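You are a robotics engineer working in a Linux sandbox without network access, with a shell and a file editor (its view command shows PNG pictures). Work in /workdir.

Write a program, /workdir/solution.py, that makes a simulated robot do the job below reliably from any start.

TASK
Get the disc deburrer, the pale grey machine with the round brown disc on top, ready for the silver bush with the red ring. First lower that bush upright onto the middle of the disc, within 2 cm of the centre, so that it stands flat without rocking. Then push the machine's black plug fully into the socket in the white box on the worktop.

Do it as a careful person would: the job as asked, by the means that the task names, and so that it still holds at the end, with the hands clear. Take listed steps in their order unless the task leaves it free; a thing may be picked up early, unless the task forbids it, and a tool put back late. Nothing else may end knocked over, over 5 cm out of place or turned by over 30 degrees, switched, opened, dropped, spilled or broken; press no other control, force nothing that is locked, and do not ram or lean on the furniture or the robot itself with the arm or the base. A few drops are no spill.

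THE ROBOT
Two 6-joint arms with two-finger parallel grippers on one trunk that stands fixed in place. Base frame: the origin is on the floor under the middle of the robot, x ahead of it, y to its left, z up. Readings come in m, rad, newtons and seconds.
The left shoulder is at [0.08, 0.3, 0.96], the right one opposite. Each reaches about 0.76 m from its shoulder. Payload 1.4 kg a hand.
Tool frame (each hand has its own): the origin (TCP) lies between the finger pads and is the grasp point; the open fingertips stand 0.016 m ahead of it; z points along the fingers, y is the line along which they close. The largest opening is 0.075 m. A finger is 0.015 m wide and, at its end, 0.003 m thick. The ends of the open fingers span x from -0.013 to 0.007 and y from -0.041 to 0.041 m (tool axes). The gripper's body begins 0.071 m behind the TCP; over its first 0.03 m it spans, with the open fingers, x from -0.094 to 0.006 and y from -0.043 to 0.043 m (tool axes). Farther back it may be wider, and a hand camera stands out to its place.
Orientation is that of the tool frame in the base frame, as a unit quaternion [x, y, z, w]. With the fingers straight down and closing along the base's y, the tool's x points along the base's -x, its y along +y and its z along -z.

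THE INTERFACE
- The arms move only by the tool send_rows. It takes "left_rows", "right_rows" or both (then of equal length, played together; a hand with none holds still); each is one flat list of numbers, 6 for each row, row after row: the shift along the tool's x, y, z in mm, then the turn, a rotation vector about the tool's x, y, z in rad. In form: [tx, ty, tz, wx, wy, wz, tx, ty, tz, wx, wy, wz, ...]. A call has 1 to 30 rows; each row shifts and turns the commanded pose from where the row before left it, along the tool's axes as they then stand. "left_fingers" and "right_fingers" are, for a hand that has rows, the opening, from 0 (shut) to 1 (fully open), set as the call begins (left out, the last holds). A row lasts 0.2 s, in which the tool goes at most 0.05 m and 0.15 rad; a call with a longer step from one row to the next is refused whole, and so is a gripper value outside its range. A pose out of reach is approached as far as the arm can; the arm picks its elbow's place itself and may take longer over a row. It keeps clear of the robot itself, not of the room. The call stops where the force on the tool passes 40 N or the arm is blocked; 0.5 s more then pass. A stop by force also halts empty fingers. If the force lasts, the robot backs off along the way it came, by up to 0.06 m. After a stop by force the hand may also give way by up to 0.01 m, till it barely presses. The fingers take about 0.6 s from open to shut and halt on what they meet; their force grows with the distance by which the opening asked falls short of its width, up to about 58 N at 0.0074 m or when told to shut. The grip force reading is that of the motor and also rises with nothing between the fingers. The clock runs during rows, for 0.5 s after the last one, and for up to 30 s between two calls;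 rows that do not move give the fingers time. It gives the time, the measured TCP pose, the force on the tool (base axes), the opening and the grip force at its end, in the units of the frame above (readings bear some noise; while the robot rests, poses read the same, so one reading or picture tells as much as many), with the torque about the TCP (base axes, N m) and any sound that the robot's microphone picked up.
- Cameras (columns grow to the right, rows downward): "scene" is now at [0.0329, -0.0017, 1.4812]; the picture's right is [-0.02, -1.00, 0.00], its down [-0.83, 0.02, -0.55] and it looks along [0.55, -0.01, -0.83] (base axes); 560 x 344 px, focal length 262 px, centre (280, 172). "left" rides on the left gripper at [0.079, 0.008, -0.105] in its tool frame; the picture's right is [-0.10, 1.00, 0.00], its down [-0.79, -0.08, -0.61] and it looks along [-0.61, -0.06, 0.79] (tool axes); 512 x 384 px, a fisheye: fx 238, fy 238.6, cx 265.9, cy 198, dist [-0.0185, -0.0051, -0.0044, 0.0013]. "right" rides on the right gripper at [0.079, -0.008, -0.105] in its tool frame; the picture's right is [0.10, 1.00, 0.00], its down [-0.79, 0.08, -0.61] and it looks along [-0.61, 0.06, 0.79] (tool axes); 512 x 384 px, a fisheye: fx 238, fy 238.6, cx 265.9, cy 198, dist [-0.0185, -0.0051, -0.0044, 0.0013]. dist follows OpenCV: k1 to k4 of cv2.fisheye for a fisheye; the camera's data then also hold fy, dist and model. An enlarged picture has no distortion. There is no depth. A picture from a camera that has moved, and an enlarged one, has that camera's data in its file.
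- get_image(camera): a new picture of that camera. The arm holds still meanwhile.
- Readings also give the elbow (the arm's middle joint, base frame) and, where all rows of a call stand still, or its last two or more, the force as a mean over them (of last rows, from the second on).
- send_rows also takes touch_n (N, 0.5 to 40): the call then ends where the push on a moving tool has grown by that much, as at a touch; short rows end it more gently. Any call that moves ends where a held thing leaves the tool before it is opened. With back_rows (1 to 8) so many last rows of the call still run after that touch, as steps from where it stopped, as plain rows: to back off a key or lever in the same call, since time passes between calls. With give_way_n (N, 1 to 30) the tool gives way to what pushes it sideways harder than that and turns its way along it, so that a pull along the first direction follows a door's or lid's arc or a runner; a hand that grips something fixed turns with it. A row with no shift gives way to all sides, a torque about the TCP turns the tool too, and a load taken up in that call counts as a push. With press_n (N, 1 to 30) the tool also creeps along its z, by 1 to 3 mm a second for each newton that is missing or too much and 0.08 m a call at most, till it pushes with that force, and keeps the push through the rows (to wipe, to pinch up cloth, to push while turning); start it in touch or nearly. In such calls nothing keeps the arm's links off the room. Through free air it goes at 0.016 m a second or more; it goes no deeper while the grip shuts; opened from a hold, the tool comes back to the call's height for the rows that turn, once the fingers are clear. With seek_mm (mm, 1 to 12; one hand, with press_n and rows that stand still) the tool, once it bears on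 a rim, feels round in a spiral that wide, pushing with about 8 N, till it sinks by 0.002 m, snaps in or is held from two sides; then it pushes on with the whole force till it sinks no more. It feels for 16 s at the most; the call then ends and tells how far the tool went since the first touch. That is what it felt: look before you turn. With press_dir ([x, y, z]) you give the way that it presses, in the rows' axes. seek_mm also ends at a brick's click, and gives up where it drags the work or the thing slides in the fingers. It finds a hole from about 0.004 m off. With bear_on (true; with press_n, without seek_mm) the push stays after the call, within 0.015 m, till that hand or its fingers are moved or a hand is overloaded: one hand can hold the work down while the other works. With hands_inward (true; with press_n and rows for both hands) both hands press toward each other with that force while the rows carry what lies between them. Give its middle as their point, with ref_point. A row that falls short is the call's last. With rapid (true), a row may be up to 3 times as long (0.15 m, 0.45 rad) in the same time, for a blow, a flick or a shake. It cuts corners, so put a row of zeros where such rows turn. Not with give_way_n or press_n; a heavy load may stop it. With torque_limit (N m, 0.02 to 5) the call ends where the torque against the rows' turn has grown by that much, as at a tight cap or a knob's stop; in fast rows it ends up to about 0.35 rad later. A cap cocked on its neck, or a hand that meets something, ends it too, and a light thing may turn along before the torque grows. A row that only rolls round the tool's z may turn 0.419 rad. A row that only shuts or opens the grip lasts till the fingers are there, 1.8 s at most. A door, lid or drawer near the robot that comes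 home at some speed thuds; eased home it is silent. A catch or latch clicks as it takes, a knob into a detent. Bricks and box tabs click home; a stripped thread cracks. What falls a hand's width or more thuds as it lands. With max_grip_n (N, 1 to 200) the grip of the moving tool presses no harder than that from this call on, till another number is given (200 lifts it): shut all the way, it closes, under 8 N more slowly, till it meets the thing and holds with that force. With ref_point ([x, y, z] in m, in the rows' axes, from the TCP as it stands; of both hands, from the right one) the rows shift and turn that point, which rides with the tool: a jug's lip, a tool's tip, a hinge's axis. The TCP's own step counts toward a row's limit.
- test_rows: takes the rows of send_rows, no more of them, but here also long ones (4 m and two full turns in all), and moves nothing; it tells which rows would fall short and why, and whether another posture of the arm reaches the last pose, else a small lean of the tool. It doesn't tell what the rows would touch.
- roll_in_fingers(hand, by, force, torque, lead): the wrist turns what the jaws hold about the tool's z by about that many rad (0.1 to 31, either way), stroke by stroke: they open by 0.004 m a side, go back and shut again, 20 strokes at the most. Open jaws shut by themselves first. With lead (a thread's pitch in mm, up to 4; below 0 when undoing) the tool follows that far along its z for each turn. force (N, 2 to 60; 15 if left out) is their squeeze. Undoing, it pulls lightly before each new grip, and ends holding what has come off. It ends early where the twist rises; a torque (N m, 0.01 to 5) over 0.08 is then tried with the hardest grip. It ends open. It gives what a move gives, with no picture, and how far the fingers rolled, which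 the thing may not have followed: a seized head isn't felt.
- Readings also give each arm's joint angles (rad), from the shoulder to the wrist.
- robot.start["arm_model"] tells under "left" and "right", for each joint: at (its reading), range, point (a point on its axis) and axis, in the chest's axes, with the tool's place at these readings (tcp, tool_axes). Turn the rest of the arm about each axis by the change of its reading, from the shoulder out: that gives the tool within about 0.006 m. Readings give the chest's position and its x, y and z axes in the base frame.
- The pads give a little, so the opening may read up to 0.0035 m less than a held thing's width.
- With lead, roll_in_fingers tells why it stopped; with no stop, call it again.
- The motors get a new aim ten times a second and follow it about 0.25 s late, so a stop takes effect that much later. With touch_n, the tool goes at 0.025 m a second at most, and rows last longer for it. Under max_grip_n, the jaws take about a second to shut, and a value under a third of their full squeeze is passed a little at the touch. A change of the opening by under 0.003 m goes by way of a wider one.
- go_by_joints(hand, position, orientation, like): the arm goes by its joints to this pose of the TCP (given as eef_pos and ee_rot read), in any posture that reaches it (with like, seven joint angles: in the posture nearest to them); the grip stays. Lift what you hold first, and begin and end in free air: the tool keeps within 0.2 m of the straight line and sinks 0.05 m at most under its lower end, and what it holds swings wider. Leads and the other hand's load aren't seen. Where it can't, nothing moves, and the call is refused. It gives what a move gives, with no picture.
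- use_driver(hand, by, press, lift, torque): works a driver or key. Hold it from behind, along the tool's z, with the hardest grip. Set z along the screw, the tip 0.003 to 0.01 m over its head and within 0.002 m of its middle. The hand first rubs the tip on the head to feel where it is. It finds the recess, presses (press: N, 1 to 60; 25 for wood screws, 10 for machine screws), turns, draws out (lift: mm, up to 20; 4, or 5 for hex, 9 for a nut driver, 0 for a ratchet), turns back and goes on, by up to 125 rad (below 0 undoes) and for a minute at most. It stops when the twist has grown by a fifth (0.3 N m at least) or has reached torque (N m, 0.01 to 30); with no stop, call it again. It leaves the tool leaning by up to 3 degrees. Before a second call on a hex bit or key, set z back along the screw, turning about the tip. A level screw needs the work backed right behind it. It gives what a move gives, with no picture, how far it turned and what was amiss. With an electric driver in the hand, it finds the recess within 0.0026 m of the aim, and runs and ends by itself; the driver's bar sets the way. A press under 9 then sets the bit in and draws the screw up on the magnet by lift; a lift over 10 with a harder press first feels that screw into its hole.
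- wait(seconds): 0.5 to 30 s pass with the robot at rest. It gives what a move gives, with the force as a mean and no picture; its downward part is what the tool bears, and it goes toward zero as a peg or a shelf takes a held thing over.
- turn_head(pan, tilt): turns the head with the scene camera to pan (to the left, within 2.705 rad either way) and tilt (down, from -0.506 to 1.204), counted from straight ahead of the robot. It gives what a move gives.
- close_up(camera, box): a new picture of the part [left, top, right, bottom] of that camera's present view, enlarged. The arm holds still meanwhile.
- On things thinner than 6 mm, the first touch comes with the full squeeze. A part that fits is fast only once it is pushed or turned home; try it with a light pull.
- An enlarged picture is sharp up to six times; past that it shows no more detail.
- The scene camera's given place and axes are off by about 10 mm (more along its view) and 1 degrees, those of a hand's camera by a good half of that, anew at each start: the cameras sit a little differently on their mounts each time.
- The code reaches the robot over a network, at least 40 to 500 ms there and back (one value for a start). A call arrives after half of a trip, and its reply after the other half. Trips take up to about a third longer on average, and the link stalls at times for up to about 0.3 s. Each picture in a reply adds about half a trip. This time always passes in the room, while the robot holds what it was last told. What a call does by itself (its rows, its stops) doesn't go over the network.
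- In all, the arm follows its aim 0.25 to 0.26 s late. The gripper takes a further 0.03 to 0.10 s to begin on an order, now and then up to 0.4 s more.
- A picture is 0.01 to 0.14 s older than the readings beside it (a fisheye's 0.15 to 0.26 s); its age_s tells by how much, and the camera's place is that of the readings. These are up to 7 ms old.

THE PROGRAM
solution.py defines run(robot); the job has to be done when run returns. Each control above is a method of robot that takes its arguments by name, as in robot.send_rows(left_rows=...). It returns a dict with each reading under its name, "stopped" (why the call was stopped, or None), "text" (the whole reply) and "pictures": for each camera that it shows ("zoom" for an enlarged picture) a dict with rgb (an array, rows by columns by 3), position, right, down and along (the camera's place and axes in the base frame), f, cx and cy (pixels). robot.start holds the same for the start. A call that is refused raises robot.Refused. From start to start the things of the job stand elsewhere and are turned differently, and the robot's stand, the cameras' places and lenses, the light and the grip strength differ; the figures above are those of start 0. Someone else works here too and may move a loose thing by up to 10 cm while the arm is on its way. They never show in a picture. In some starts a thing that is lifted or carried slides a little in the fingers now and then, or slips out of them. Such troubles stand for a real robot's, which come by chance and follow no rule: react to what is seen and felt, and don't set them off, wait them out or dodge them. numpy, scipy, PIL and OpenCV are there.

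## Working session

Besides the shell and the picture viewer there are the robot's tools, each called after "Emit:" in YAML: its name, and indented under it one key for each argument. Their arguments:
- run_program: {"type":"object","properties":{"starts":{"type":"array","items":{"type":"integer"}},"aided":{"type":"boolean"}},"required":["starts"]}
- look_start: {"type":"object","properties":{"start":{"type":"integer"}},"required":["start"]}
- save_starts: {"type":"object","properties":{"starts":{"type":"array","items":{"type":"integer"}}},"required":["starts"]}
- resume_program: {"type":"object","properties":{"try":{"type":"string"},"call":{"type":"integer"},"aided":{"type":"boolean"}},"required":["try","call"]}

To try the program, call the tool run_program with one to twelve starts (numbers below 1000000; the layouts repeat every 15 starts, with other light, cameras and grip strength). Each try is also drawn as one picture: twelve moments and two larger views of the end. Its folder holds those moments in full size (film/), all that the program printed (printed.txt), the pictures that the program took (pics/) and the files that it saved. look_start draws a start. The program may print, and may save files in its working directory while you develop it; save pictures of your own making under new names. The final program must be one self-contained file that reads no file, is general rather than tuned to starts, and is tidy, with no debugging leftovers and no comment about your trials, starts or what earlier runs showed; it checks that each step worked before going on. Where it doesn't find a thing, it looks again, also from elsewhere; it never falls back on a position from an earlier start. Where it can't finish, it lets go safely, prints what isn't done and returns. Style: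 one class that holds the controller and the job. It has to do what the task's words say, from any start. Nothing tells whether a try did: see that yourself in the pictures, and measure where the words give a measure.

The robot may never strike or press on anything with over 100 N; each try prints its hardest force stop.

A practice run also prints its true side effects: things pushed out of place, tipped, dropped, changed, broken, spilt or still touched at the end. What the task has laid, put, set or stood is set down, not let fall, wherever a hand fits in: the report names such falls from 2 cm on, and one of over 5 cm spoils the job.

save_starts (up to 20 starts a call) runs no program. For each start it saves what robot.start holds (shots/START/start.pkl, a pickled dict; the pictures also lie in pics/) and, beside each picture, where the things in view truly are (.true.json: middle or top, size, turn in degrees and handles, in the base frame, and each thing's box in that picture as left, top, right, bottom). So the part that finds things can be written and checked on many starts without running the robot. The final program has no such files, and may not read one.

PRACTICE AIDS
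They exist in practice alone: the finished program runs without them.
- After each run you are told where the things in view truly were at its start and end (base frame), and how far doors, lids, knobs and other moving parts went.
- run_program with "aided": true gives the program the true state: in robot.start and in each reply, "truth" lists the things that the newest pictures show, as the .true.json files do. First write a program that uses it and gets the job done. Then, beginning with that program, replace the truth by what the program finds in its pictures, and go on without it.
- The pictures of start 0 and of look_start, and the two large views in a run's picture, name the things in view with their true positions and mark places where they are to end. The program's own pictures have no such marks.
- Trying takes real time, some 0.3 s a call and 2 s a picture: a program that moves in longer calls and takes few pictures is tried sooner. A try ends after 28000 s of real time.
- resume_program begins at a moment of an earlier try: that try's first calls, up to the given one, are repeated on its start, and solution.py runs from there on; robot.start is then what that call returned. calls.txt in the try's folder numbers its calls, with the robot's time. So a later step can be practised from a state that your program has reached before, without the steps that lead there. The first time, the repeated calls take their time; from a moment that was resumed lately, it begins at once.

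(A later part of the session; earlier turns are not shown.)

View /workdir/dev/all.png

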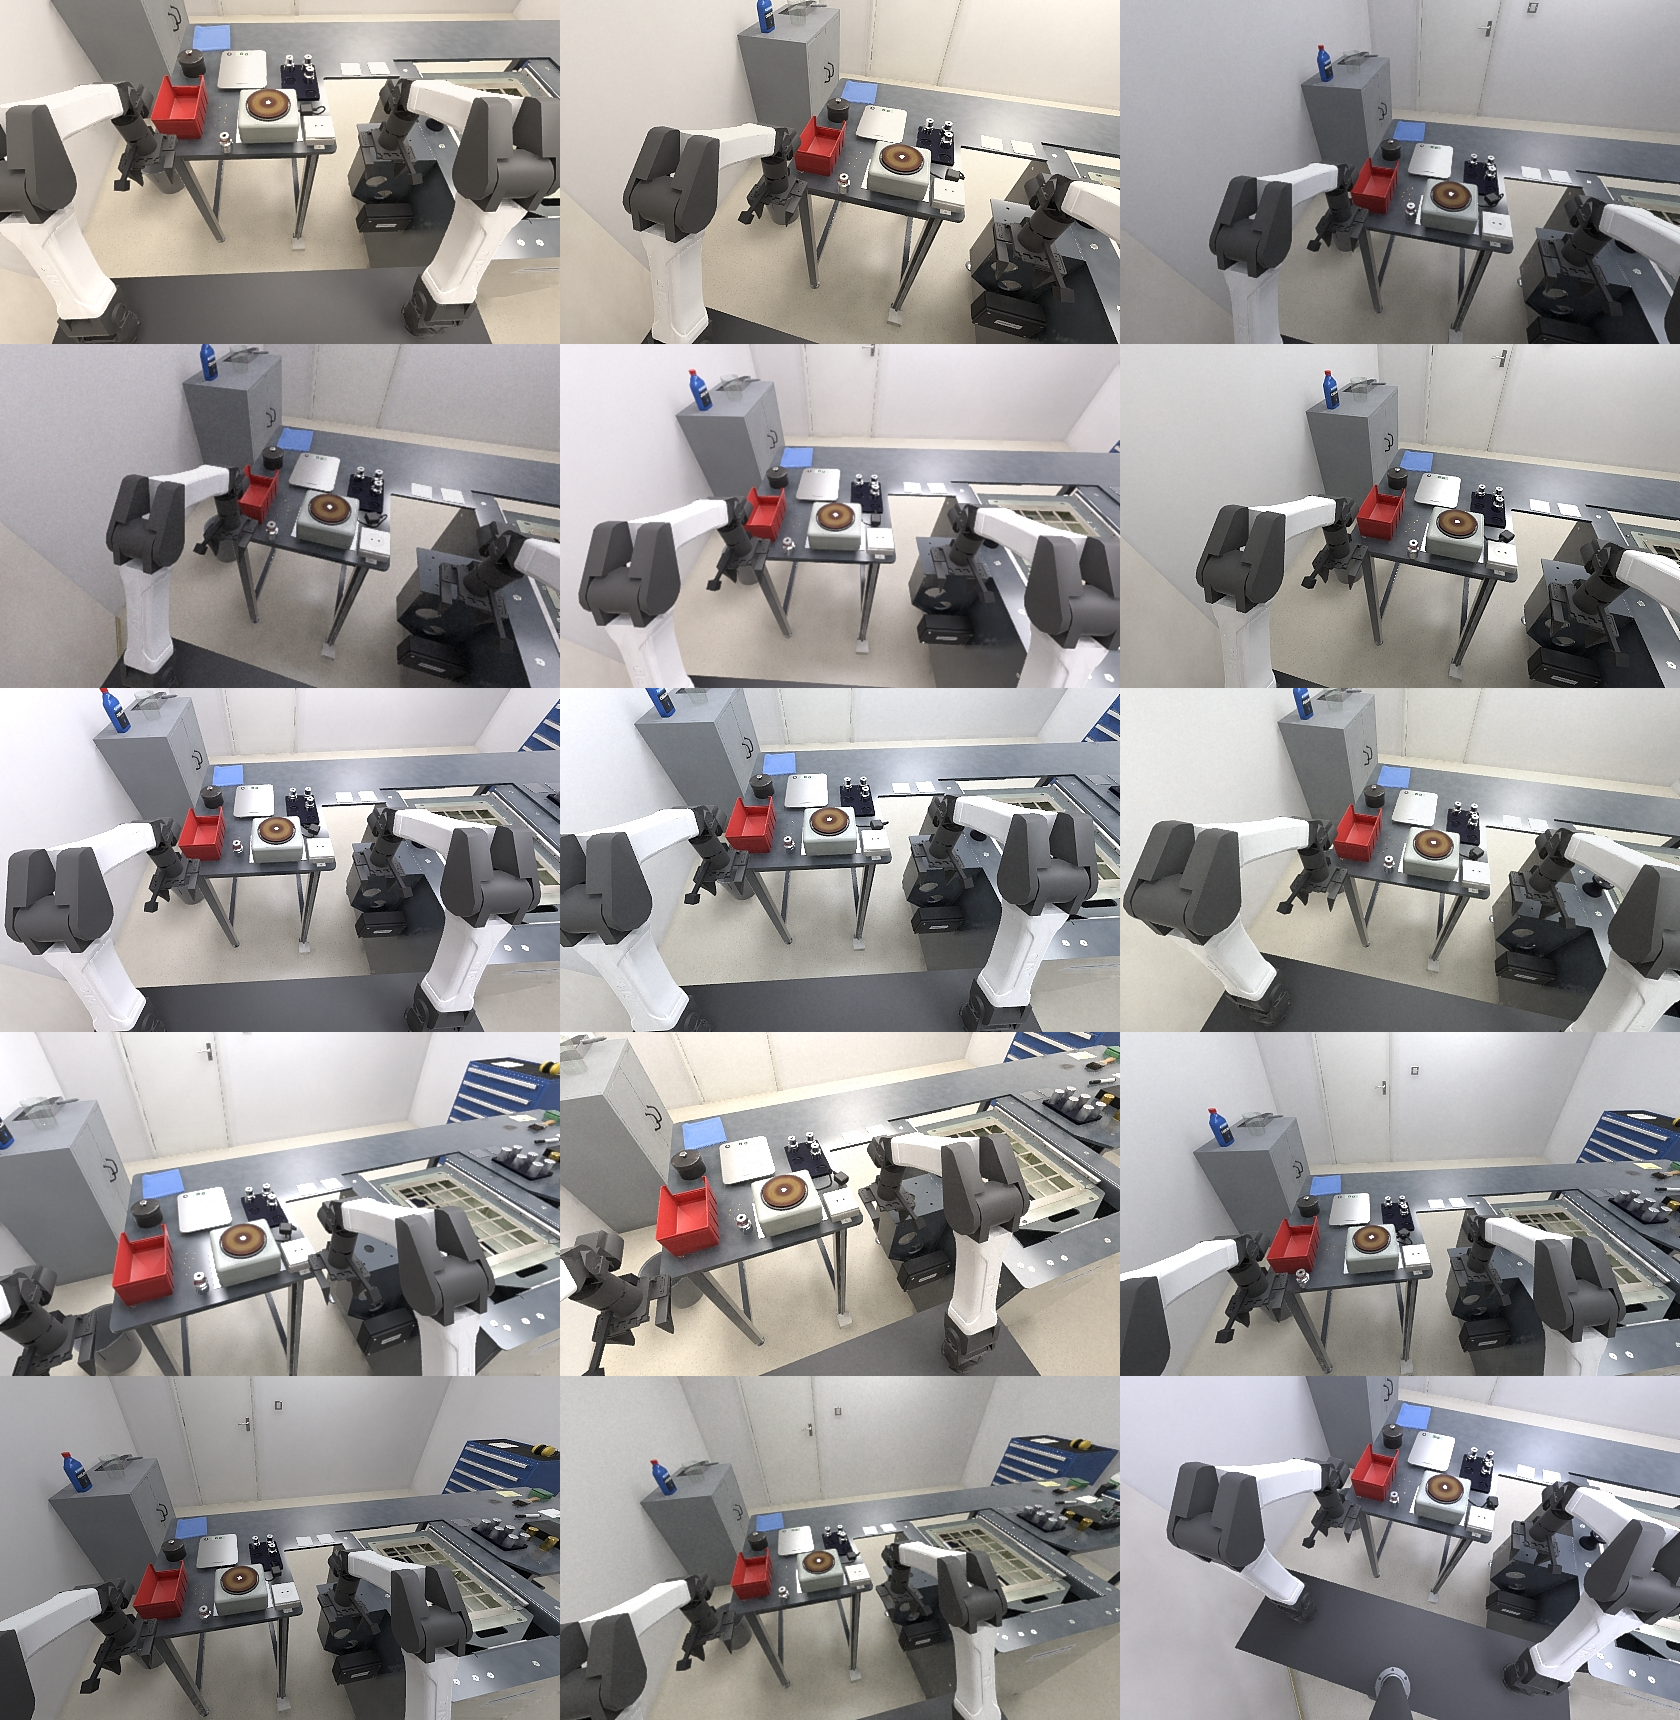

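View /workdir/dev/z0.png

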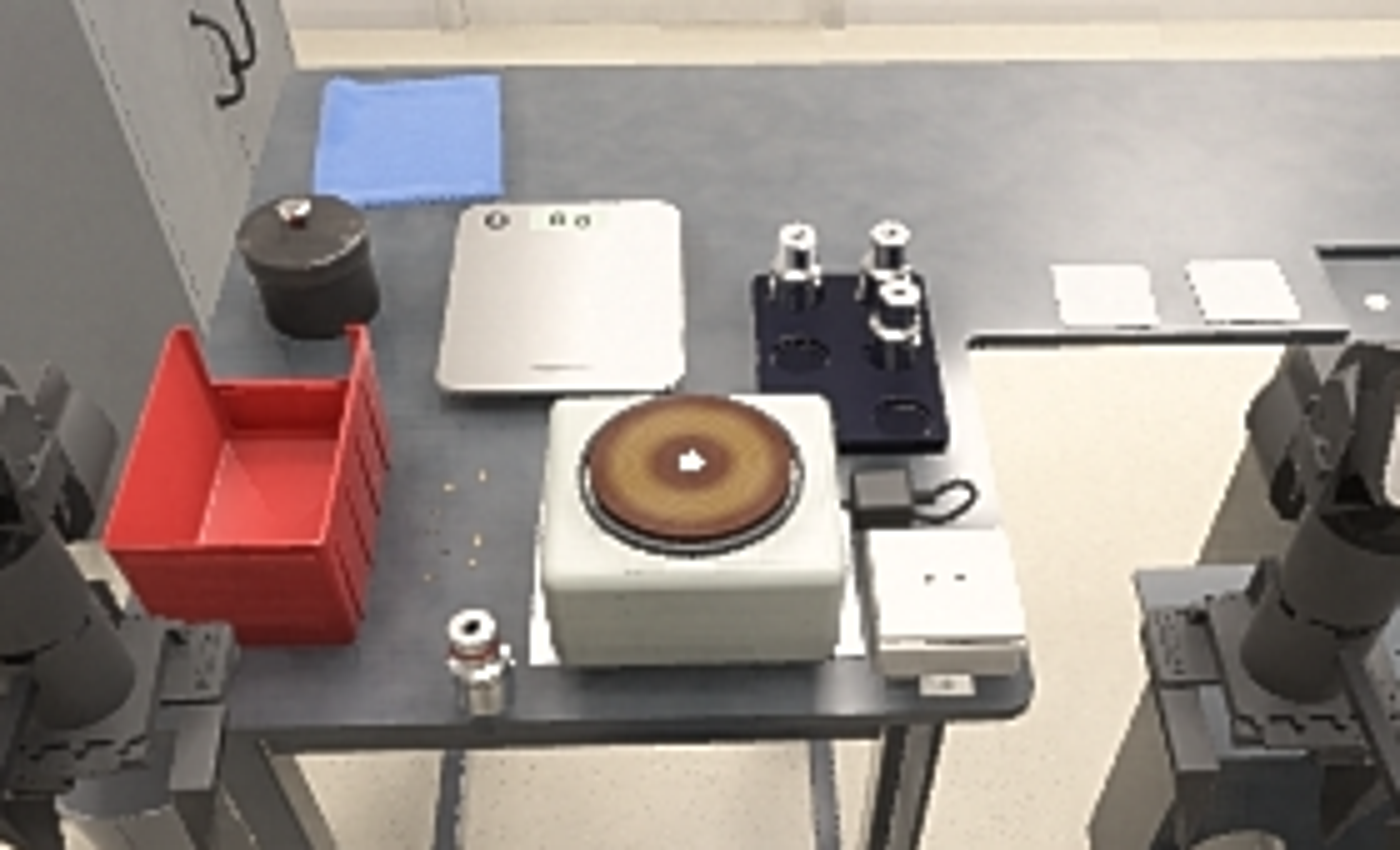

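```bash
cd /workdir; python3 -c "
import json,pickle
for n in ['red-ringed short bush','abrasive disc','disc deburrer plug','socket','reject bin','disc deburrer cord','finished part carrier']:
    print(n)
    for i in range(15):
        t=json.load(open(f'shots/{i}/pics/000_scene.true.json'))['things']
        for x in t:
            if x['name']==n: print('  ',i,{k:v for k,v in x.items() if k not in('name','box','moves','axis','shut_open','handles')})
for i in range(15):
    d=pickle.load(open(f'shots/{i}/start.pkl','rb'))
    p=d['pictures']
    print(i,d['head pan, tilt'],p['scene']['position'],p['scene']['f'],p['left']['f'],p['right']['f'],d['chest position'],d['left_eef_pos'],d['right_eef_pos'])
    print([x['name'] for x in json.load(open(f'shots/{i}/pics/000_scene.true.json'))['things']])
"
```

```text
red-ringed short bush
   0 {'centre': [0.512, 0.123, 0.899], 'size': [0.035, 0.035, 0.057], 'yaw': 118.0, 'tilt': 0, 'foot_top_z': [0.87, 0.927]}
   1 {'centre': [0.561, 0.149, 0.899], 'size': [0.035, 0.035, 0.057], 'yaw': 23.0, 'tilt': 0, 'foot_top_z': [0.87, 0.927]}
   2 {'centre': [0.558, 0.12, 0.899], 'size': [0.035, 0.035, 0.057], 'yaw': -127.0, 'tilt': 0, 'foot_top_z': [0.87, 0.927]}
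   3 {'centre': [0.515, 0.207, 0.899], 'size': [0.035, 0.035, 0.057], 'yaw': -164.0, 'tilt': 0, 'foot_top_z': [0.87, 0.927]}
   4 {'centre': [0.515, 0.197, 0.899], 'size': [0.035, 0.035, 0.057], 'yaw': 65.0, 'tilt': 0, 'foot_top_z': [0.87, 0.927]}
   5 {'centre': [0.561, 0.119, 0.899], 'size': [0.035, 0.035, 0.057], 'yaw': -80.0, 'tilt': 0, 'foot_top_z': [0.87, 0.927]}
   6 {'centre': [0.577, 0.139, 0.899], 'size': [0.035, 0.035, 0.057], 'yaw': 96.0, 'tilt': 0, 'foot_top_z': [0.87, 0.927]}
   7 {'centre': [0.556, 0.136, 0.899], 'size': [0.035, 0.035, 0.057], 'yaw': 160.0, 'tilt': 0, 'foot_top_z': [0.87, 0.927]}
   8 {'centre': [0.485, 0.13, 0.899], 'size': [0.035, 0.035, 0.057], 'yaw': 33.0, 'tilt': 0, 'foot_top_z': [0.87, 0.927]}
   9 {'centre': [0.541, 0.029, 0.899], 'size': [0.035, 0.035, 0.057], 'yaw': 176.0, 'tilt': 0, 'foot_top_z': [0.87, 0.927]}
   10 {'centre': [0.524, 0.077, 0.899], 'size': [0.035, 0.035, 0.057], 'yaw': 143.0, 'tilt': 0, 'foot_top_z': [0.87, 0.927]}
   11 {'centre': [0.511, 0.219, 0.899], 'size': [0.035, 0.035, 0.057], 'yaw': 3.0, 'tilt': 0, 'foot_top_z': [0.87, 0.927]}
   12 {'centre': [0.524, 0.12, 0.899], 'size': [0.035, 0.035, 0.057], 'yaw': -163.0, 'tilt': 0, 'foot_top_z': [0.87, 0.927]}
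   13 {'centre': [0.568, 0.098, 0.899], 'size': [0.035, 0.035, 0.057], 'yaw': 152.0, 'tilt': 0, 'foot_top_z': [0.87, 0.927]}
   14 {'centre': [0.5, 0.163, 0.899], 'size': [0.035, 0.035, 0.057], 'yaw': 71.0, 'tilt': 0, 'foot_top_z': [0.87, 0.927]}
abrasive disc
   0 {'centre': [0.597, 0.0, 0.961], 'pivot': [0.597, 0.0, 0.955], 'now': 0.0}
   1 {'centre': [0.647, 0.0, 0.961], 'pivot': [0.647, 0.0, 0.955], 'now': 0.0}
   2 {'centre': [0.597, 0.0, 0.961], 'pivot': [0.597, 0.0, 0.955], 'now': 0.0}
   3 {'centre': [0.597, 0.05, 0.961], 'pivot': [0.597, 0.05, 0.955], 'now': 0.0}
   4 {'centre': [0.597, 0.05, 0.961], 'pivot': [0.597, 0.05, 0.955], 'now': 0.0}
   5 {'centre': [0.647, 0.0, 0.961], 'pivot': [0.647, 0.0, 0.955], 'now': 0.0}
   6 {'centre': [0.597, 0.0, 0.961], 'pivot': [0.597, 0.0, 0.955], 'now': 0.0}
   7 {'centre': [0.597, 0.0, 0.961], 'pivot': [0.597, 0.0, 0.955], 'now': 0.0}
   8 {'centre': [0.547, 0.0, 0.961], 'pivot': [0.547, 0.0, 0.955], 'now': 0.0}
   9 {'centre': [0.597, -0.1, 0.961], 'pivot': [0.597, -0.1, 0.955], 'now': 0.0}
   10 {'centre': [0.547, -0.05, 0.961], 'pivot': [0.547, -0.05, 0.955], 'now': 0.0}
   11 {'centre': [0.597, 0.0, 0.961], 'pivot': [0.597, 0.0, 0.955], 'now': 0.0}
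   12 {'centre': [0.597, 0.0, 0.961], 'pivot': [0.597, 0.0, 0.955], 'now': 0.0}
   13 {'centre': [0.647, -0.05, 0.961], 'pivot': [0.647, -0.05, 0.955], 'now': 0.0}
   14 {'centre': [0.547, 0.0, 0.961], 'pivot': [0.547, 0.0, 0.955], 'now': 0.0}
disc deburrer plug
   0 {'centre': [0.632, -0.117, 0.891], 'size': [0.036, 0.04, 0.043], 'yaw': -1.0, 'tilt': 2, 'foot_top_z': [0.869, 0.914]}
   1 {'centre': [0.68, -0.16, 0.891], 'size': [0.036, 0.04, 0.043], 'yaw': -9.0, 'tilt': 0, 'foot_top_z': [0.87, 0.913]}
   2 {'centre': [0.666, -0.14, 0.891], 'size': [0.036, 0.04, 0.043], 'yaw': 35.0, 'tilt': 1, 'foot_top_z': [0.87, 0.913]}
   3 {'centre': [0.651, -0.085, 0.891], 'size': [0.036, 0.04, 0.043], 'yaw': 25.0, 'tilt': 0, 'foot_top_z': [0.87, 0.913]}
   4 {'centre': [0.646, -0.088, 0.891], 'size': [0.036, 0.04, 0.043], 'yaw': 89.0, 'tilt': 3, 'foot_top_z': [0.869, 0.914]}
   5 {'centre': [0.688, -0.166, 0.891], 'size': [0.036, 0.04, 0.043], 'yaw': -129.0, 'tilt': 1, 'foot_top_z': [0.87, 0.913]}
   6 {'centre': [0.652, -0.14, 0.891], 'size': [0.036, 0.04, 0.043], 'yaw': 154.0, 'tilt': 5, 'foot_top_z': [0.868, 0.915]}
   7 {'centre': [0.629, -0.163, 0.891], 'size': [0.036, 0.04, 0.043], 'yaw': 12.0, 'tilt': 4, 'foot_top_z': [0.869, 0.914]}
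   8 {'centre': [0.592, -0.152, 0.892], 'size': [0.036, 0.04, 0.043], 'yaw': -133.0, 'tilt': 5, 'foot_top_z': [0.869, 0.916]}
   9 {'centre': [0.66, -0.245, 0.891], 'size': [0.036, 0.04, 0.043], 'yaw': -27.0, 'tilt': 3, 'foot_top_z': [0.869, 0.914]}
   10 {'centre': [0.599, -0.232, 0.891], 'size': [0.036, 0.04, 0.043], 'yaw': 114.0, 'tilt': 2, 'foot_top_z': [0.869, 0.914]}
   11 {'centre': [0.666, -0.121, 0.891], 'size': [0.036, 0.04, 0.043], 'yaw': -148.0, 'tilt': 0, 'foot_top_z': [0.87, 0.913]}
   12 {'centre': [0.671, -0.136, 0.891], 'size': [0.036, 0.04, 0.043], 'yaw': 96.0, 'tilt': 0, 'foot_top_z': [0.87, 0.913]}
   13 {'centre': [0.713, -0.201, 0.891], 'size': [0.036, 0.04, 0.043], 'yaw': 3.0, 'tilt': 1, 'foot_top_z': [0.87, 0.913]}
   14 {'centre': [0.594, -0.179, 0.891], 'size': [0.036, 0.04, 0.043], 'yaw': -77.0, 'tilt': 7, 'foot_top_z': [0.867, 0.915]}
socket
   0 {'centre': [0.557, -0.147, 0.898], 'size': [0.084, 0.084, 0.022], 'yaw': 90.0, 'tilt': 0, 'foot_top_z': [0.887, 0.909]}
   1 {'centre': [0.607, -0.147, 0.898], 'size': [0.084, 0.084, 0.022], 'yaw': 90.0, 'tilt': 0, 'foot_top_z': [0.887, 0.909]}
   2 {'centre': [0.557, -0.147, 0.898], 'size': [0.084, 0.084, 0.022], 'yaw': 90.0, 'tilt': 0, 'foot_top_z': [0.887, 0.909]}
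   3 {'centre': [0.557, -0.097, 0.898], 'size': [0.084, 0.084, 0.022], 'yaw': 90.0, 'tilt': 0, 'foot_top_z': [0.887, 0.909]}
   4 {'centre': [0.557, -0.097, 0.898], 'size': [0.084, 0.084, 0.022], 'yaw': 90.0, 'tilt': 0, 'foot_top_z': [0.887, 0.909]}
   5 {'centre': [0.607, -0.147, 0.898], 'size': [0.084, 0.084, 0.022], 'yaw': 90.0, 'tilt': 0, 'foot_top_z': [0.887, 0.909]}
   6 {'centre': [0.557, -0.147, 0.898], 'size': [0.084, 0.084, 0.022], 'yaw': 90.0, 'tilt': 0, 'foot_top_z': [0.887, 0.909]}
   7 {'centre': [0.557, -0.147, 0.898], 'size': [0.084, 0.084, 0.022], 'yaw': 90.0, 'tilt': 0, 'foot_top_z': [0.887, 0.909]}
   8 {'centre': [0.507, -0.147, 0.898], 'size': [0.084, 0.084, 0.022], 'yaw': 90.0, 'tilt': 0, 'foot_top_z': [0.887, 0.909]}
   9 {'centre': [0.557, -0.247, 0.898], 'size': [0.084, 0.084, 0.022], 'yaw': 90.0, 'tilt': 0, 'foot_top_z': [0.887, 0.909]}
   10 {'centre': [0.507, -0.197, 0.898], 'size': [0.084, 0.084, 0.022], 'yaw': 90.0, 'tilt': 0, 'foot_top_z': [0.887, 0.909]}
   11 {'centre': [0.557, -0.147, 0.898], 'size': [0.084, 0.084, 0.022], 'yaw': 90.0, 'tilt': 0, 'foot_top_z': [0.887, 0.909]}
   12 {'centre': [0.557, -0.147, 0.898], 'size': [0.084, 0.084, 0.022], 'yaw': 90.0, 'tilt': 0, 'foot_top_z': [0.887, 0.909]}
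   13 {'centre': [0.607, -0.197, 0.898], 'size': [0.084, 0.084, 0.022], 'yaw': 90.0, 'tilt': 0, 'foot_top_z': [0.887, 0.909]}
   14 {'centre': [0.507, -0.147, 0.898], 'size': [0.084, 0.084, 0.022], 'yaw': 90.0, 'tilt': 0, 'foot_top_z': [0.887, 0.909]}
reject bin
   0 {'centre': [0.64, 0.26, 0.915], 'size': [0.12, 0.19, 0.09], 'yaw': 90.0, 'tilt': 0, 'foot_top_z': [0.87, 0.96]}
   1 {'centre': [0.69, 0.26, 0.915], 'size': [0.12, 0.19, 0.09], 'yaw': 90.0, 'tilt': 0, 'foot_top_z': [0.87, 0.96]}
   2 {'centre': [0.64, 0.26, 0.915], 'size': [0.12, 0.19, 0.09], 'yaw': 90.0, 'tilt': 0, 'foot_top_z': [0.87, 0.96]}
   3 {'centre': [0.64, 0.31, 0.915], 'size': [0.12, 0.19, 0.09], 'yaw': 90.0, 'tilt': 0, 'foot_top_z': [0.87, 0.96]}
   4 {'centre': [0.64, 0.31, 0.915], 'size': [0.12, 0.19, 0.09], 'yaw': 90.0, 'tilt': 0, 'foot_top_z': [0.87, 0.96]}
   5 {'centre': [0.69, 0.26, 0.915], 'size': [0.12, 0.19, 0.09], 'yaw': 90.0, 'tilt': 0, 'foot_top_z': [0.87, 0.96]}
   6 {'centre': [0.64, 0.26, 0.915], 'size': [0.12, 0.19, 0.09], 'yaw': 90.0, 'tilt': 0, 'foot_top_z': [0.87, 0.96]}
   7 {'centre': [0.64, 0.26, 0.915], 'size': [0.12, 0.19, 0.09], 'yaw': 90.0, 'tilt': 0, 'foot_top_z': [0.87, 0.96]}
   8 {'centre': [0.59, 0.26, 0.915], 'size': [0.12, 0.19, 0.09], 'yaw': 90.0, 'tilt': 0, 'foot_top_z': [0.87, 0.96]}
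   9 {'centre': [0.64, 0.16, 0.915], 'size': [0.12, 0.19, 0.09], 'yaw': 90.0, 'tilt': 0, 'foot_top_z': [0.87, 0.96]}
   10 {'centre': [0.59, 0.21, 0.915], 'size': [0.12, 0.19, 0.09], 'yaw': 90.0, 'tilt': 0, 'foot_top_z': [0.87, 0.96]}
   11 {'centre': [0.64, 0.26, 0.915], 'size': [0.12, 0.19, 0.09], 'yaw': 90.0, 'tilt': 0, 'foot_top_z': [0.87, 0.96]}
   12 {'centre': [0.64, 0.26, 0.915], 'size': [0.12, 0.19, 0.09], 'yaw': 90.0, 'tilt': 0, 'foot_top_z': [0.87, 0.96]}
   13 {'centre': [0.69, 0.21, 0.915], 'size': [0.12, 0.19, 0.09], 'yaw': 90.0, 'tilt': 0, 'foot_top_z': [0.87, 0.96]}
   14 {'centre': [0.59, 0.26, 0.915], 'size': [0.12, 0.19, 0.09], 'yaw': 90.0, 'tilt': 0, 'foot_top_z': [0.87, 0.96]}
disc deburrer cord
   0 {'centre': [0.642, -0.142, 0.889], 'corners': [[0.635, -0.175, 0.905], [0.637, -0.176, 0.898], [0.655, -0.088, 0.89], [0.655, -0.088, 0.89]], 'top_z': 0.914}
   1 {'centre': [0.689, -0.145, 0.889], 'corners': [[0.675, -0.189, 0.903], [0.686, -0.186, 0.909], [0.705, -0.088, 0.89], [0.705, -0.088, 0.89]], 'top_z': 0.909}
   2 {'centre': [0.667, -0.144, 0.888], 'corners': [[0.65, -0.097, 0.88], [0.695, -0.18, 0.897], [0.696, -0.179, 0.904], [0.655, -0.088, 0.89]], 'top_z': 0.908}
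   3 {'centre': [0.653, -0.094, 0.887], 'corners': [[0.655, -0.038, 0.89], [0.673, -0.13, 0.899], [0.673, -0.13, 0.899], [0.655, -0.038, 0.89]], 'top_z': 0.908}
   4 {'centre': [0.66, -0.081, 0.886], 'corners': [[0.64, -0.081, 0.875], [0.649, -0.104, 0.88], [0.692, -0.09, 0.901], [0.655, -0.038, 0.89]], 'top_z': 0.908}
   5 {'centre': [0.665, -0.113, 0.901], 'corners': [[0.638, -0.122, 0.922], [0.665, -0.147, 0.903], [0.705, -0.088, 0.89], [0.705, -0.088, 0.89]], 'top_z': 0.922}
   6 {'centre': [0.656, -0.115, 0.887], 'corners': [[0.637, -0.129, 0.873], [0.65, -0.141, 0.881], [0.675, -0.099, 0.905], [0.655, -0.088, 0.89]], 'top_z': 0.91}
   8 {'centre': [0.59, -0.129, 0.891], 'corners': [[0.569, -0.131, 0.906], [0.589, -0.155, 0.887], [0.605, -0.088, 0.89], [0.605, -0.088, 0.89]], 'top_z': 0.915}
   9 {'centre': [0.649, -0.238, 0.887], 'corners': [[0.646, -0.202, 0.878], [0.646, -0.271, 0.904], [0.67, -0.26, 0.905], [0.655, -0.188, 0.89]], 'top_z': 0.908}
   10 {'centre': [0.617, -0.189, 0.887], 'corners': [[0.597, -0.153, 0.878], [0.626, -0.22, 0.904], [0.646, -0.208, 0.904], [0.605, -0.138, 0.89]], 'top_z': 0.911}
   11 {'centre': [0.642, -0.119, 0.892], 'corners': [[0.627, -0.146, 0.883], [0.628, -0.147, 0.89], [0.655, -0.088, 0.89], [0.655, -0.088, 0.89]], 'top_z': 0.914}
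   14 {'centre': [0.583, -0.143, 0.89], 'corners': [[0.563, -0.189, 0.899], [0.563, -0.189, 0.899], [0.605, -0.088, 0.89], [0.605, -0.088, 0.89]], 'top_z': 0.914}
finished part carrier
   0 {'centre': [0.8, -0.11, 0.876], 'size': [0.127, 0.185, 0.013], 'yaw': 90.0, 'tilt': 0, 'foot_top_z': [0.87, 0.883]}
   2 {'centre': [0.8, -0.11, 0.876], 'size': [0.127, 0.185, 0.013], 'yaw': 90.0, 'tilt': 0, 'foot_top_z': [0.87, 0.883]}
   6 {'centre': [0.8, -0.11, 0.876], 'size': [0.127, 0.185, 0.013], 'yaw': 90.0, 'tilt': 0, 'foot_top_z': [0.87, 0.883]}
   7 {'centre': [0.8, -0.11, 0.876], 'size': [0.127, 0.185, 0.013], 'yaw': 90.0, 'tilt': 0, 'foot_top_z': [0.87, 0.883]}
   8 {'centre': [0.75, -0.11, 0.876], 'size': [0.127, 0.185, 0.013], 'yaw': 90.0, 'tilt': 0, 'foot_top_z': [0.87, 0.883]}
   9 {'centre': [0.8, -0.21, 0.876], 'size': [0.127, 0.185, 0.013], 'yaw': 90.0, 'tilt': 0, 'foot_top_z': [0.87, 0.883]}
   10 {'centre': [0.75, -0.16, 0.876], 'size': [0.127, 0.185, 0.013], 'yaw': 90.0, 'tilt': 0, 'foot_top_z': [0.87, 0.883]}
   11 {'centre': [0.8, -0.11, 0.876], 'size': [0.127, 0.185, 0.013], 'yaw': 90.0, 'tilt': 0, 'foot_top_z': [0.87, 0.883]}
   12 {'centre': [0.8, -0.11, 0.876], 'size': [0.127, 0.185, 0.013], 'yaw': 90.0, 'tilt': 0, 'foot_top_z': [0.87, 0.883]}
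   14 {'centre': [0.75, -0.11, 0.876], 'size': [0.127, 0.185, 0.013], 'yaw': 90.0, 'tilt': 0, 'foot_top_z': [0.87, 0.883]}
0 [-0.021, 0.986] [ 0.0329 -0.0017  1.4812] 262.1 238.0 238.0 [-0.0001, -0.0002, 0.9599] [0.397, 0.3, 0.8849] [0.3964, -0.3013, 0.8844]
['red-ringed short bush', 'abrasive disc', 'disc deburrer plug', 'socket', 'reject bin', 'disc deburrer cord', 'suction head', 'vent button', 'machined bush', 'finished part carrier']
1 [0.257, 0.794] [0.0426 0.0232 1.4977] 271.2 238.0 238.0 [-0.0002, 0.0001, 0.96] [0.3971, 0.2993, 0.8856] [0.3979, -0.3003, 0.8847]
['red-ringed short bush', 'abrasive disc', 'disc deburrer plug', 'socket', 'reject bin', 'disc deburrer cord', 'suction head', 'vent button']
2 [0.227, 0.696] [0.0482 0.0217 1.5067] 239.5 238.0 238.0 [-0.0002, -0.0, 0.9599] [0.3978, 0.3003, 0.885] [0.3983, -0.3028, 0.8845]
['red-ringed short bush', 'abrasive disc', 'disc deburrer plug', 'socket', 'reject bin', 'suction head', 'vent button', 'disc deburrer cord', 'machined bush', 'finished part carrier']
3 [0.278, 0.812] [0.0411 0.0247 1.496 ] 252.6 238.0 238.0 [-0.0, 0.0001, 0.96] [0.3989, 0.3018, 0.8887] [0.3971, -0.3029, 0.8867]
['red-ringed short bush', 'abrasive disc', 'disc deburrer plug', 'socket', 'reject bin', 'suction head', 'vent button', 'disc deburrer cord', 'black nest plate']
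4 [0.061, 0.761] [0.0472 0.0057 1.5007] 237.6 238.0 238.0 [-0.0, 0.0001, 0.9601] [0.3975, 0.2977, 0.8856] [0.3977, -0.2992, 0.8844]
['red-ringed short bush', 'abrasive disc', 'disc deburrer plug', 'socket', 'reject bin', 'suction head', 'vent button', 'disc deburrer cord', 'black nest plate']
5 [0.267, 0.731] [0.0455 0.0249 1.5033] 251.3 238.0 238.0 [-0.0, -0.0001, 0.96] [0.3972, 0.301, 0.8854] [0.3975, -0.3024, 0.8845]
['red-ringed short bush', 'abrasive disc', 'disc deburrer plug', 'socket', 'reject bin', 'disc deburrer cord', 'suction head', 'vent button']
6 [-0.026, 0.908] [ 0.0384 -0.0022  1.4876] 224.5 238.0 238.0 [-0.0001, -0.0001, 0.9599] [0.3968, 0.302, 0.8857] [0.3976, -0.2995, 0.8847]
['red-ringed short bush', 'abrasive disc', 'disc deburrer plug', 'socket', 'reject bin', 'suction head', 'vent button', 'disc deburrer cord', 'machined bush', 'finished part carrier']
7 [-0.045, 0.923] [ 0.0372 -0.0038  1.4862] 231.7 238.0 238.0 [0.0, -0.0001, 0.9598] [0.3977, 0.3032, 0.8861] [0.398, -0.3031, 0.8845]
['red-ringed short bush', 'abrasive disc', 'disc deburrer plug', 'socket', 'reject bin', 'suction head', 'vent button', 'machined bush', 'finished part carrier']
8 [0.201, 0.883] [0.0383 0.0171 1.4896] 222.3 238.0 238.0 [-0.0, 0.0001, 0.9599] [0.3086, 0.3004, 0.886] [0.3997, -0.2969, 0.8856]
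['red-ringed short bush', 'abrasive disc', 'disc deburrer plug', 'socket', 'disc deburrer cord', 'suction head', 'vent button', 'reject bin', 'machined bush', 'finished part carrier', 'square cover plate', 'square cover plate', 'machined bush']
9 [-0.325, 0.679] [ 0.0463 -0.0311  1.5084] 280.4 238.0 238.0 [0.0001, -0.0003, 0.9599] [0.3974, 0.3008, 0.8868] [0.3972, -0.3016, 0.8845]
['red-ringed short bush', 'abrasive disc', 'disc deburrer plug', 'socket', 'disc deburrer cord', 'reject bin', 'suction head', 'vent button', 'machined bush', 'finished part carrier']
10 [-0.326, 0.871] [ 0.0362 -0.0278  1.4907] 268.8 238.0 238.0 [0.0001, -0.0001, 0.96] [0.304, 0.2981, 0.8911] [0.3969, -0.3032, 0.8851]
['red-ringed short bush', 'abrasive disc', 'disc deburrer plug', 'socket', 'disc deburrer cord', 'reject bin', 'suction head', 'vent button', 'machined bush', 'finished part carrier', 'square cover plate', 'machined bush']
11 [-0.145, 0.66] [ 0.0514 -0.0142  1.5103] 220.9 238.0 238.0 [-0.0, -0.0001, 0.96] [0.3964, 0.3021, 0.8854] [0.3983, -0.3008, 0.8848]
['red-ringed short bush', 'abrasive disc', 'disc deburrer plug', 'socket', 'reject bin', 'suction head', 'disc deburrer cord', 'vent button', 'machined bush', 'finished part carrier']
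12 [-0.213, 0.672] [ 0.0496 -0.0207  1.5091] 224.7 238.0 238.0 [0.0001, -0.0, 0.96] [0.3979, 0.3006, 0.8855] [0.3991, -0.3023, 0.8844]
['red-ringed short bush', 'abrasive disc', 'disc deburrer plug', 'socket', 'reject bin', 'suction head', 'vent button', 'machined bush', 'finished part carrier']
13 [-0.204, 0.698] [ 0.0486 -0.0196  1.5066] 209.3 238.0 238.0 [0.0001, -0.0001, 0.9598] [0.3983, 0.2992, 0.8843] [0.3978, -0.2995, 0.8832]
['red-ringed short bush', 'abrasive disc', 'disc deburrer plug', 'socket', 'reject bin', 'suction head', 'vent button']
14 [0.284, 1.089] [0.0221 0.0199 1.4735] 208.8 238.0 238.0 [-0.0001, -0.0, 0.96] [0.3028, 0.2997, 0.8905] [0.3991, -0.3026, 0.8854]
['red-ringed short bush', 'abrasive disc', 'disc deburrer plug', 'socket', 'disc deburrer cord', 'suction head', 'vent button', 'reject bin', 'machined bush', 'finished part carrier', 'square cover plate', 'square cover plate', 'black nest plate', 'machined bush']
```

View /workdir/runs/002_start1/pics/000_scene.png

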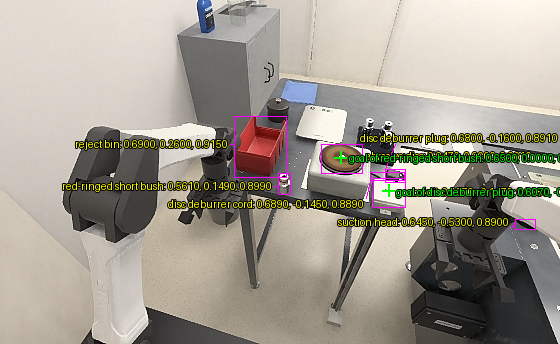

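```bash
cd /workdir; cat > solution.py <<'EOF'
import numpy as np, pickle
from scipy.spatial.transform import Rotation as Rot

def proj(p, X):
    d=np.array(X)-p['position']
    return p['cx']+p['f']*(d@p['right'])/(d@p['along']), p['cy']+p['f']*(d@p['down'])/(d@p['along'])

def run(robot):
    T={t['name']:t for t in robot.start['truth']}
    r=robot.turn_head(pan=0.0,tilt=0.8)
    print(r['text']); print(r.keys(), r['pictures'].keys())
    r=robot.get_image(camera='scene')
    p=r['pictures']['scene']
    for n in ['red-ringed short bush','abrasive disc','disc deburrer plug','socket']:
        u,v=proj(p,T[n]['centre'])
        r=robot.close_up(camera='scene',box=[int(u-45),int(v-30),int(u+45),int(v+30)])
        print(r['text'])
        print({k:(x if k!='rgb' else x.shape) for k,x in r['pictures']['zoom'].items()})
    r=robot.send_rows(left_rows=[0,0,-40,0,0,0]*5,right_rows=[0,0,-40,0,0,0]*5)
    print(r['text']); print(r.keys(), r['pictures'].keys())
    r=robot.send_rows(left_rows=[-15,-22,0,0,0,0]*8,right_rows=[-25,22,0,0,0,0]*8)
    print(r['text']); print(r['truth'])
    r=robot.send_rows(left_rows=[0,0,20,0,0,0]*4,right_rows=[0,0,20,0,0,0]*4)
    print(r['text'])
    for c in ['left','right']:
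        r=robot.get_image(camera=c)
        r=robot.close_up(camera=c,box=[180,70,350,200])
        print({k:(x if k!='rgb' else x.shape) for k,x in r['pictures']['zoom'].items()})
EOF
```

```text
(no output)
```

Emit:
run_program:
  starts: [0]
  aided: true

```text
start 0: the program ran to its end; ended at 9 s after 13 calls; force stops 0; side effects: none; picture: runs/003_start0/film.png
truly, at the start (base frame, m): red-ringed short bush middle [0.512, 0.123, 0.899], turned 118.0 degrees; abrasive disc middle [0.597, 0.0, 0.961], turned to 0.0 degrees (shut 0.0, open 360.0); disc deburrer plug middle [0.632, -0.117, 0.891], turned -1.0 degrees; socket middle [0.557, -0.147, 0.898], turned 90.0 degrees; reject bin middle [0.64, 0.26, 0.915], turned 90.0 degrees; disc deburrer cord middle [0.642, -0.142, 0.889]; suction head middle [0.595, -0.53, 0.89], turned 90.0 degrees; vent button middle [0.595, -0.53, 0.922], slid to -0.0 (shut 0.0, open 0.003); machined bush middle [0.8, -0.142, 0.902], turned 90.0 degrees; finished part carrier middle [0.8, -0.11, 0.876], turned 90.0 degrees
truly, at the end (base frame, m): red-ringed short bush middle [0.512, 0.123, 0.899], turned 118.0 degrees; abrasive disc middle [0.597, 0.0, 0.961], turned to 0.0 degrees (shut 0.0, open 360.0); disc deburrer plug middle [0.632, -0.117, 0.891], turned -1.0 degrees; socket middle [0.557, -0.147, 0.898], turned 90.0 degrees; reject bin middle [0.64, 0.26, 0.915], turned 90.0 degrees; disc deburrer cord middle [0.642, -0.142, 0.889]; vent button middle [0.595, -0.53, 0.922], slid to -0.0 (shut 0.0, open 0.003); suction head middle [0.595, -0.53, 0.89], turned 90.0 degrees; machined bush middle [0.8, -0.142, 0.902], turned 90.0 degrees; finished part carrier middle [0.8, -0.11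, 0.876], turned 90.0 degrees
truly, parts that move: abrasive disc turns from 0 (shut) to 360 (open) degrees: 0 at the start, 0 to 0 on the way, 0 at the end; vent button slides from 0 (shut) to 3 (open) mm: -0 at the start, -0 to -0 on the way, -0 at the end
 deburrer plug', 'centre': [0.632, -0.117, 0.891], 'size': [0.036, 0.04, 0.043], 'yaw': -1.0, 'tilt': 2, 'foot_top_z': [0.869, 0.914]}, {'name': 'socket', 'centre': [0.557, -0.147, 0.898], 'size': [0.084, 0.084, 0.022], 'yaw': 90.0, 'tilt': 0, 'foot_top_z': [0.887, 0.909]}, {'name': 'reject bin', 'centre': [0.64, 0.26, 0.915], 'size': [0.12, 0.19, 0.09], 'yaw': 90.0, 'tilt': 0, 'foot_top_z': [0.87, 0.96], 'handles': [[0.732, 0.26, 0.915]]}, {'name': 'disc deburrer cord', 'centre': [0.642, -0.142, 0.889], 'corners': [[0.635, -0.175, 0.905], [0.637, -0.176, 0.898], [0.655, -0.088, 0.89], [0.655, -0.088, 0.89]], 'top_z': 0.914}, {'name': 'vent button', 'centre': [0.595, -0.53, 0.922], 'handles': [[0.595, -0.53, 0.925]], 'moves': 'slides', 'axis': [0.0, 0.0, -1.0], 'now': -0.0, 'shut_open': [0.0, 0.003]}, {'name': 'suction head', 'centre': [0.595, -0.53, 0.89], 'size': [0.057, 0.057, 0.06], 'yaw': 90.0, 'tilt': 0, 'foot_top_z': [0.86, 0.92]}, {'name': 'machined bush', 'centre': [0.8, -0.142, 0.902], 'size': [0.035, 0.035, 0.058], 'yaw': 90.0, 'tilt': 0, 'foot_top_z': [0.873, 0.931]}]
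time_s: 7.5
left_eef_pos: [0.4069, 0.2874, 0.9281]
left_ee_rot: [0.0, 1.0, -0.005, 0.005]
left_ft_force: [2.8, 1.0, 1.3]
left_wrist_torque: [0.01, 0.04, -0.03]
left_gripper_width: 0.075
left_gripper_force: 0.1
left_joint angles: [0.028, 0.463, 0.0, 1.459, 1.21, 1.562, 0.028]
left_elbow: [0.198, 0.2961, 1.1962]
right_eef_pos: [0.4035, -0.295, 0.9275]
right_ee_rot: [-0.002, 1.0, 0.001, 0.004]
right_ft_force: [4.9, 0.1, 2.4]
right_wrist_torque: [-0.03, 0.03, 0.02]
right_gripper_width: 0.075
right_gripper_force: 0.1
right_joint angles: [0.012, 0.454, 0.0, 1.475, 1.208, 1.569, 0.009]
right_elbow: [0.196, -0.2978, 1.197]
left joints allow a turn about the tool's z of: [2.094, -2.094]
right joints allow a turn about the tool's z of: [2.094, -2.094]
chest position: [-0.0001, -0.0002, 0.9599]
chest axes: [[1.0, 0.0, 0.0], [0.0, 1.0, 0.0], [0.0, 0.0, 1.0]]
head pan, tilt: [-0.002, 0.799]
{'position': array([0.3268, 0.2961, 1.0332]), 'right': array([ 0.0991,  0.995 , -0.0086]), 'down': array([ 0.7802, -0.0724,  0.6213]), 'along': array([ 0.6176, -0.0683, -0.7835]), 'f': 607.3, 'cx': 258.9, 'cy': 445.7, 'age_s': 0.209, 'rgb': (512, 512, 3)}
{'position': array([ 0.3228, -0.3019,  1.0316]), 'right': array([-0.1002,  0.995 ,  0.0015]), 'down': array([0.783 , 0.0779, 0.6171]), 'along': array([ 0.6138,  0.063 , -0.7869]), 'f': 607.3, 'cx': 258.9, 'cy': 445.7, 'age_s': 0.207, 'rgb': (512, 512, 3)}
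```

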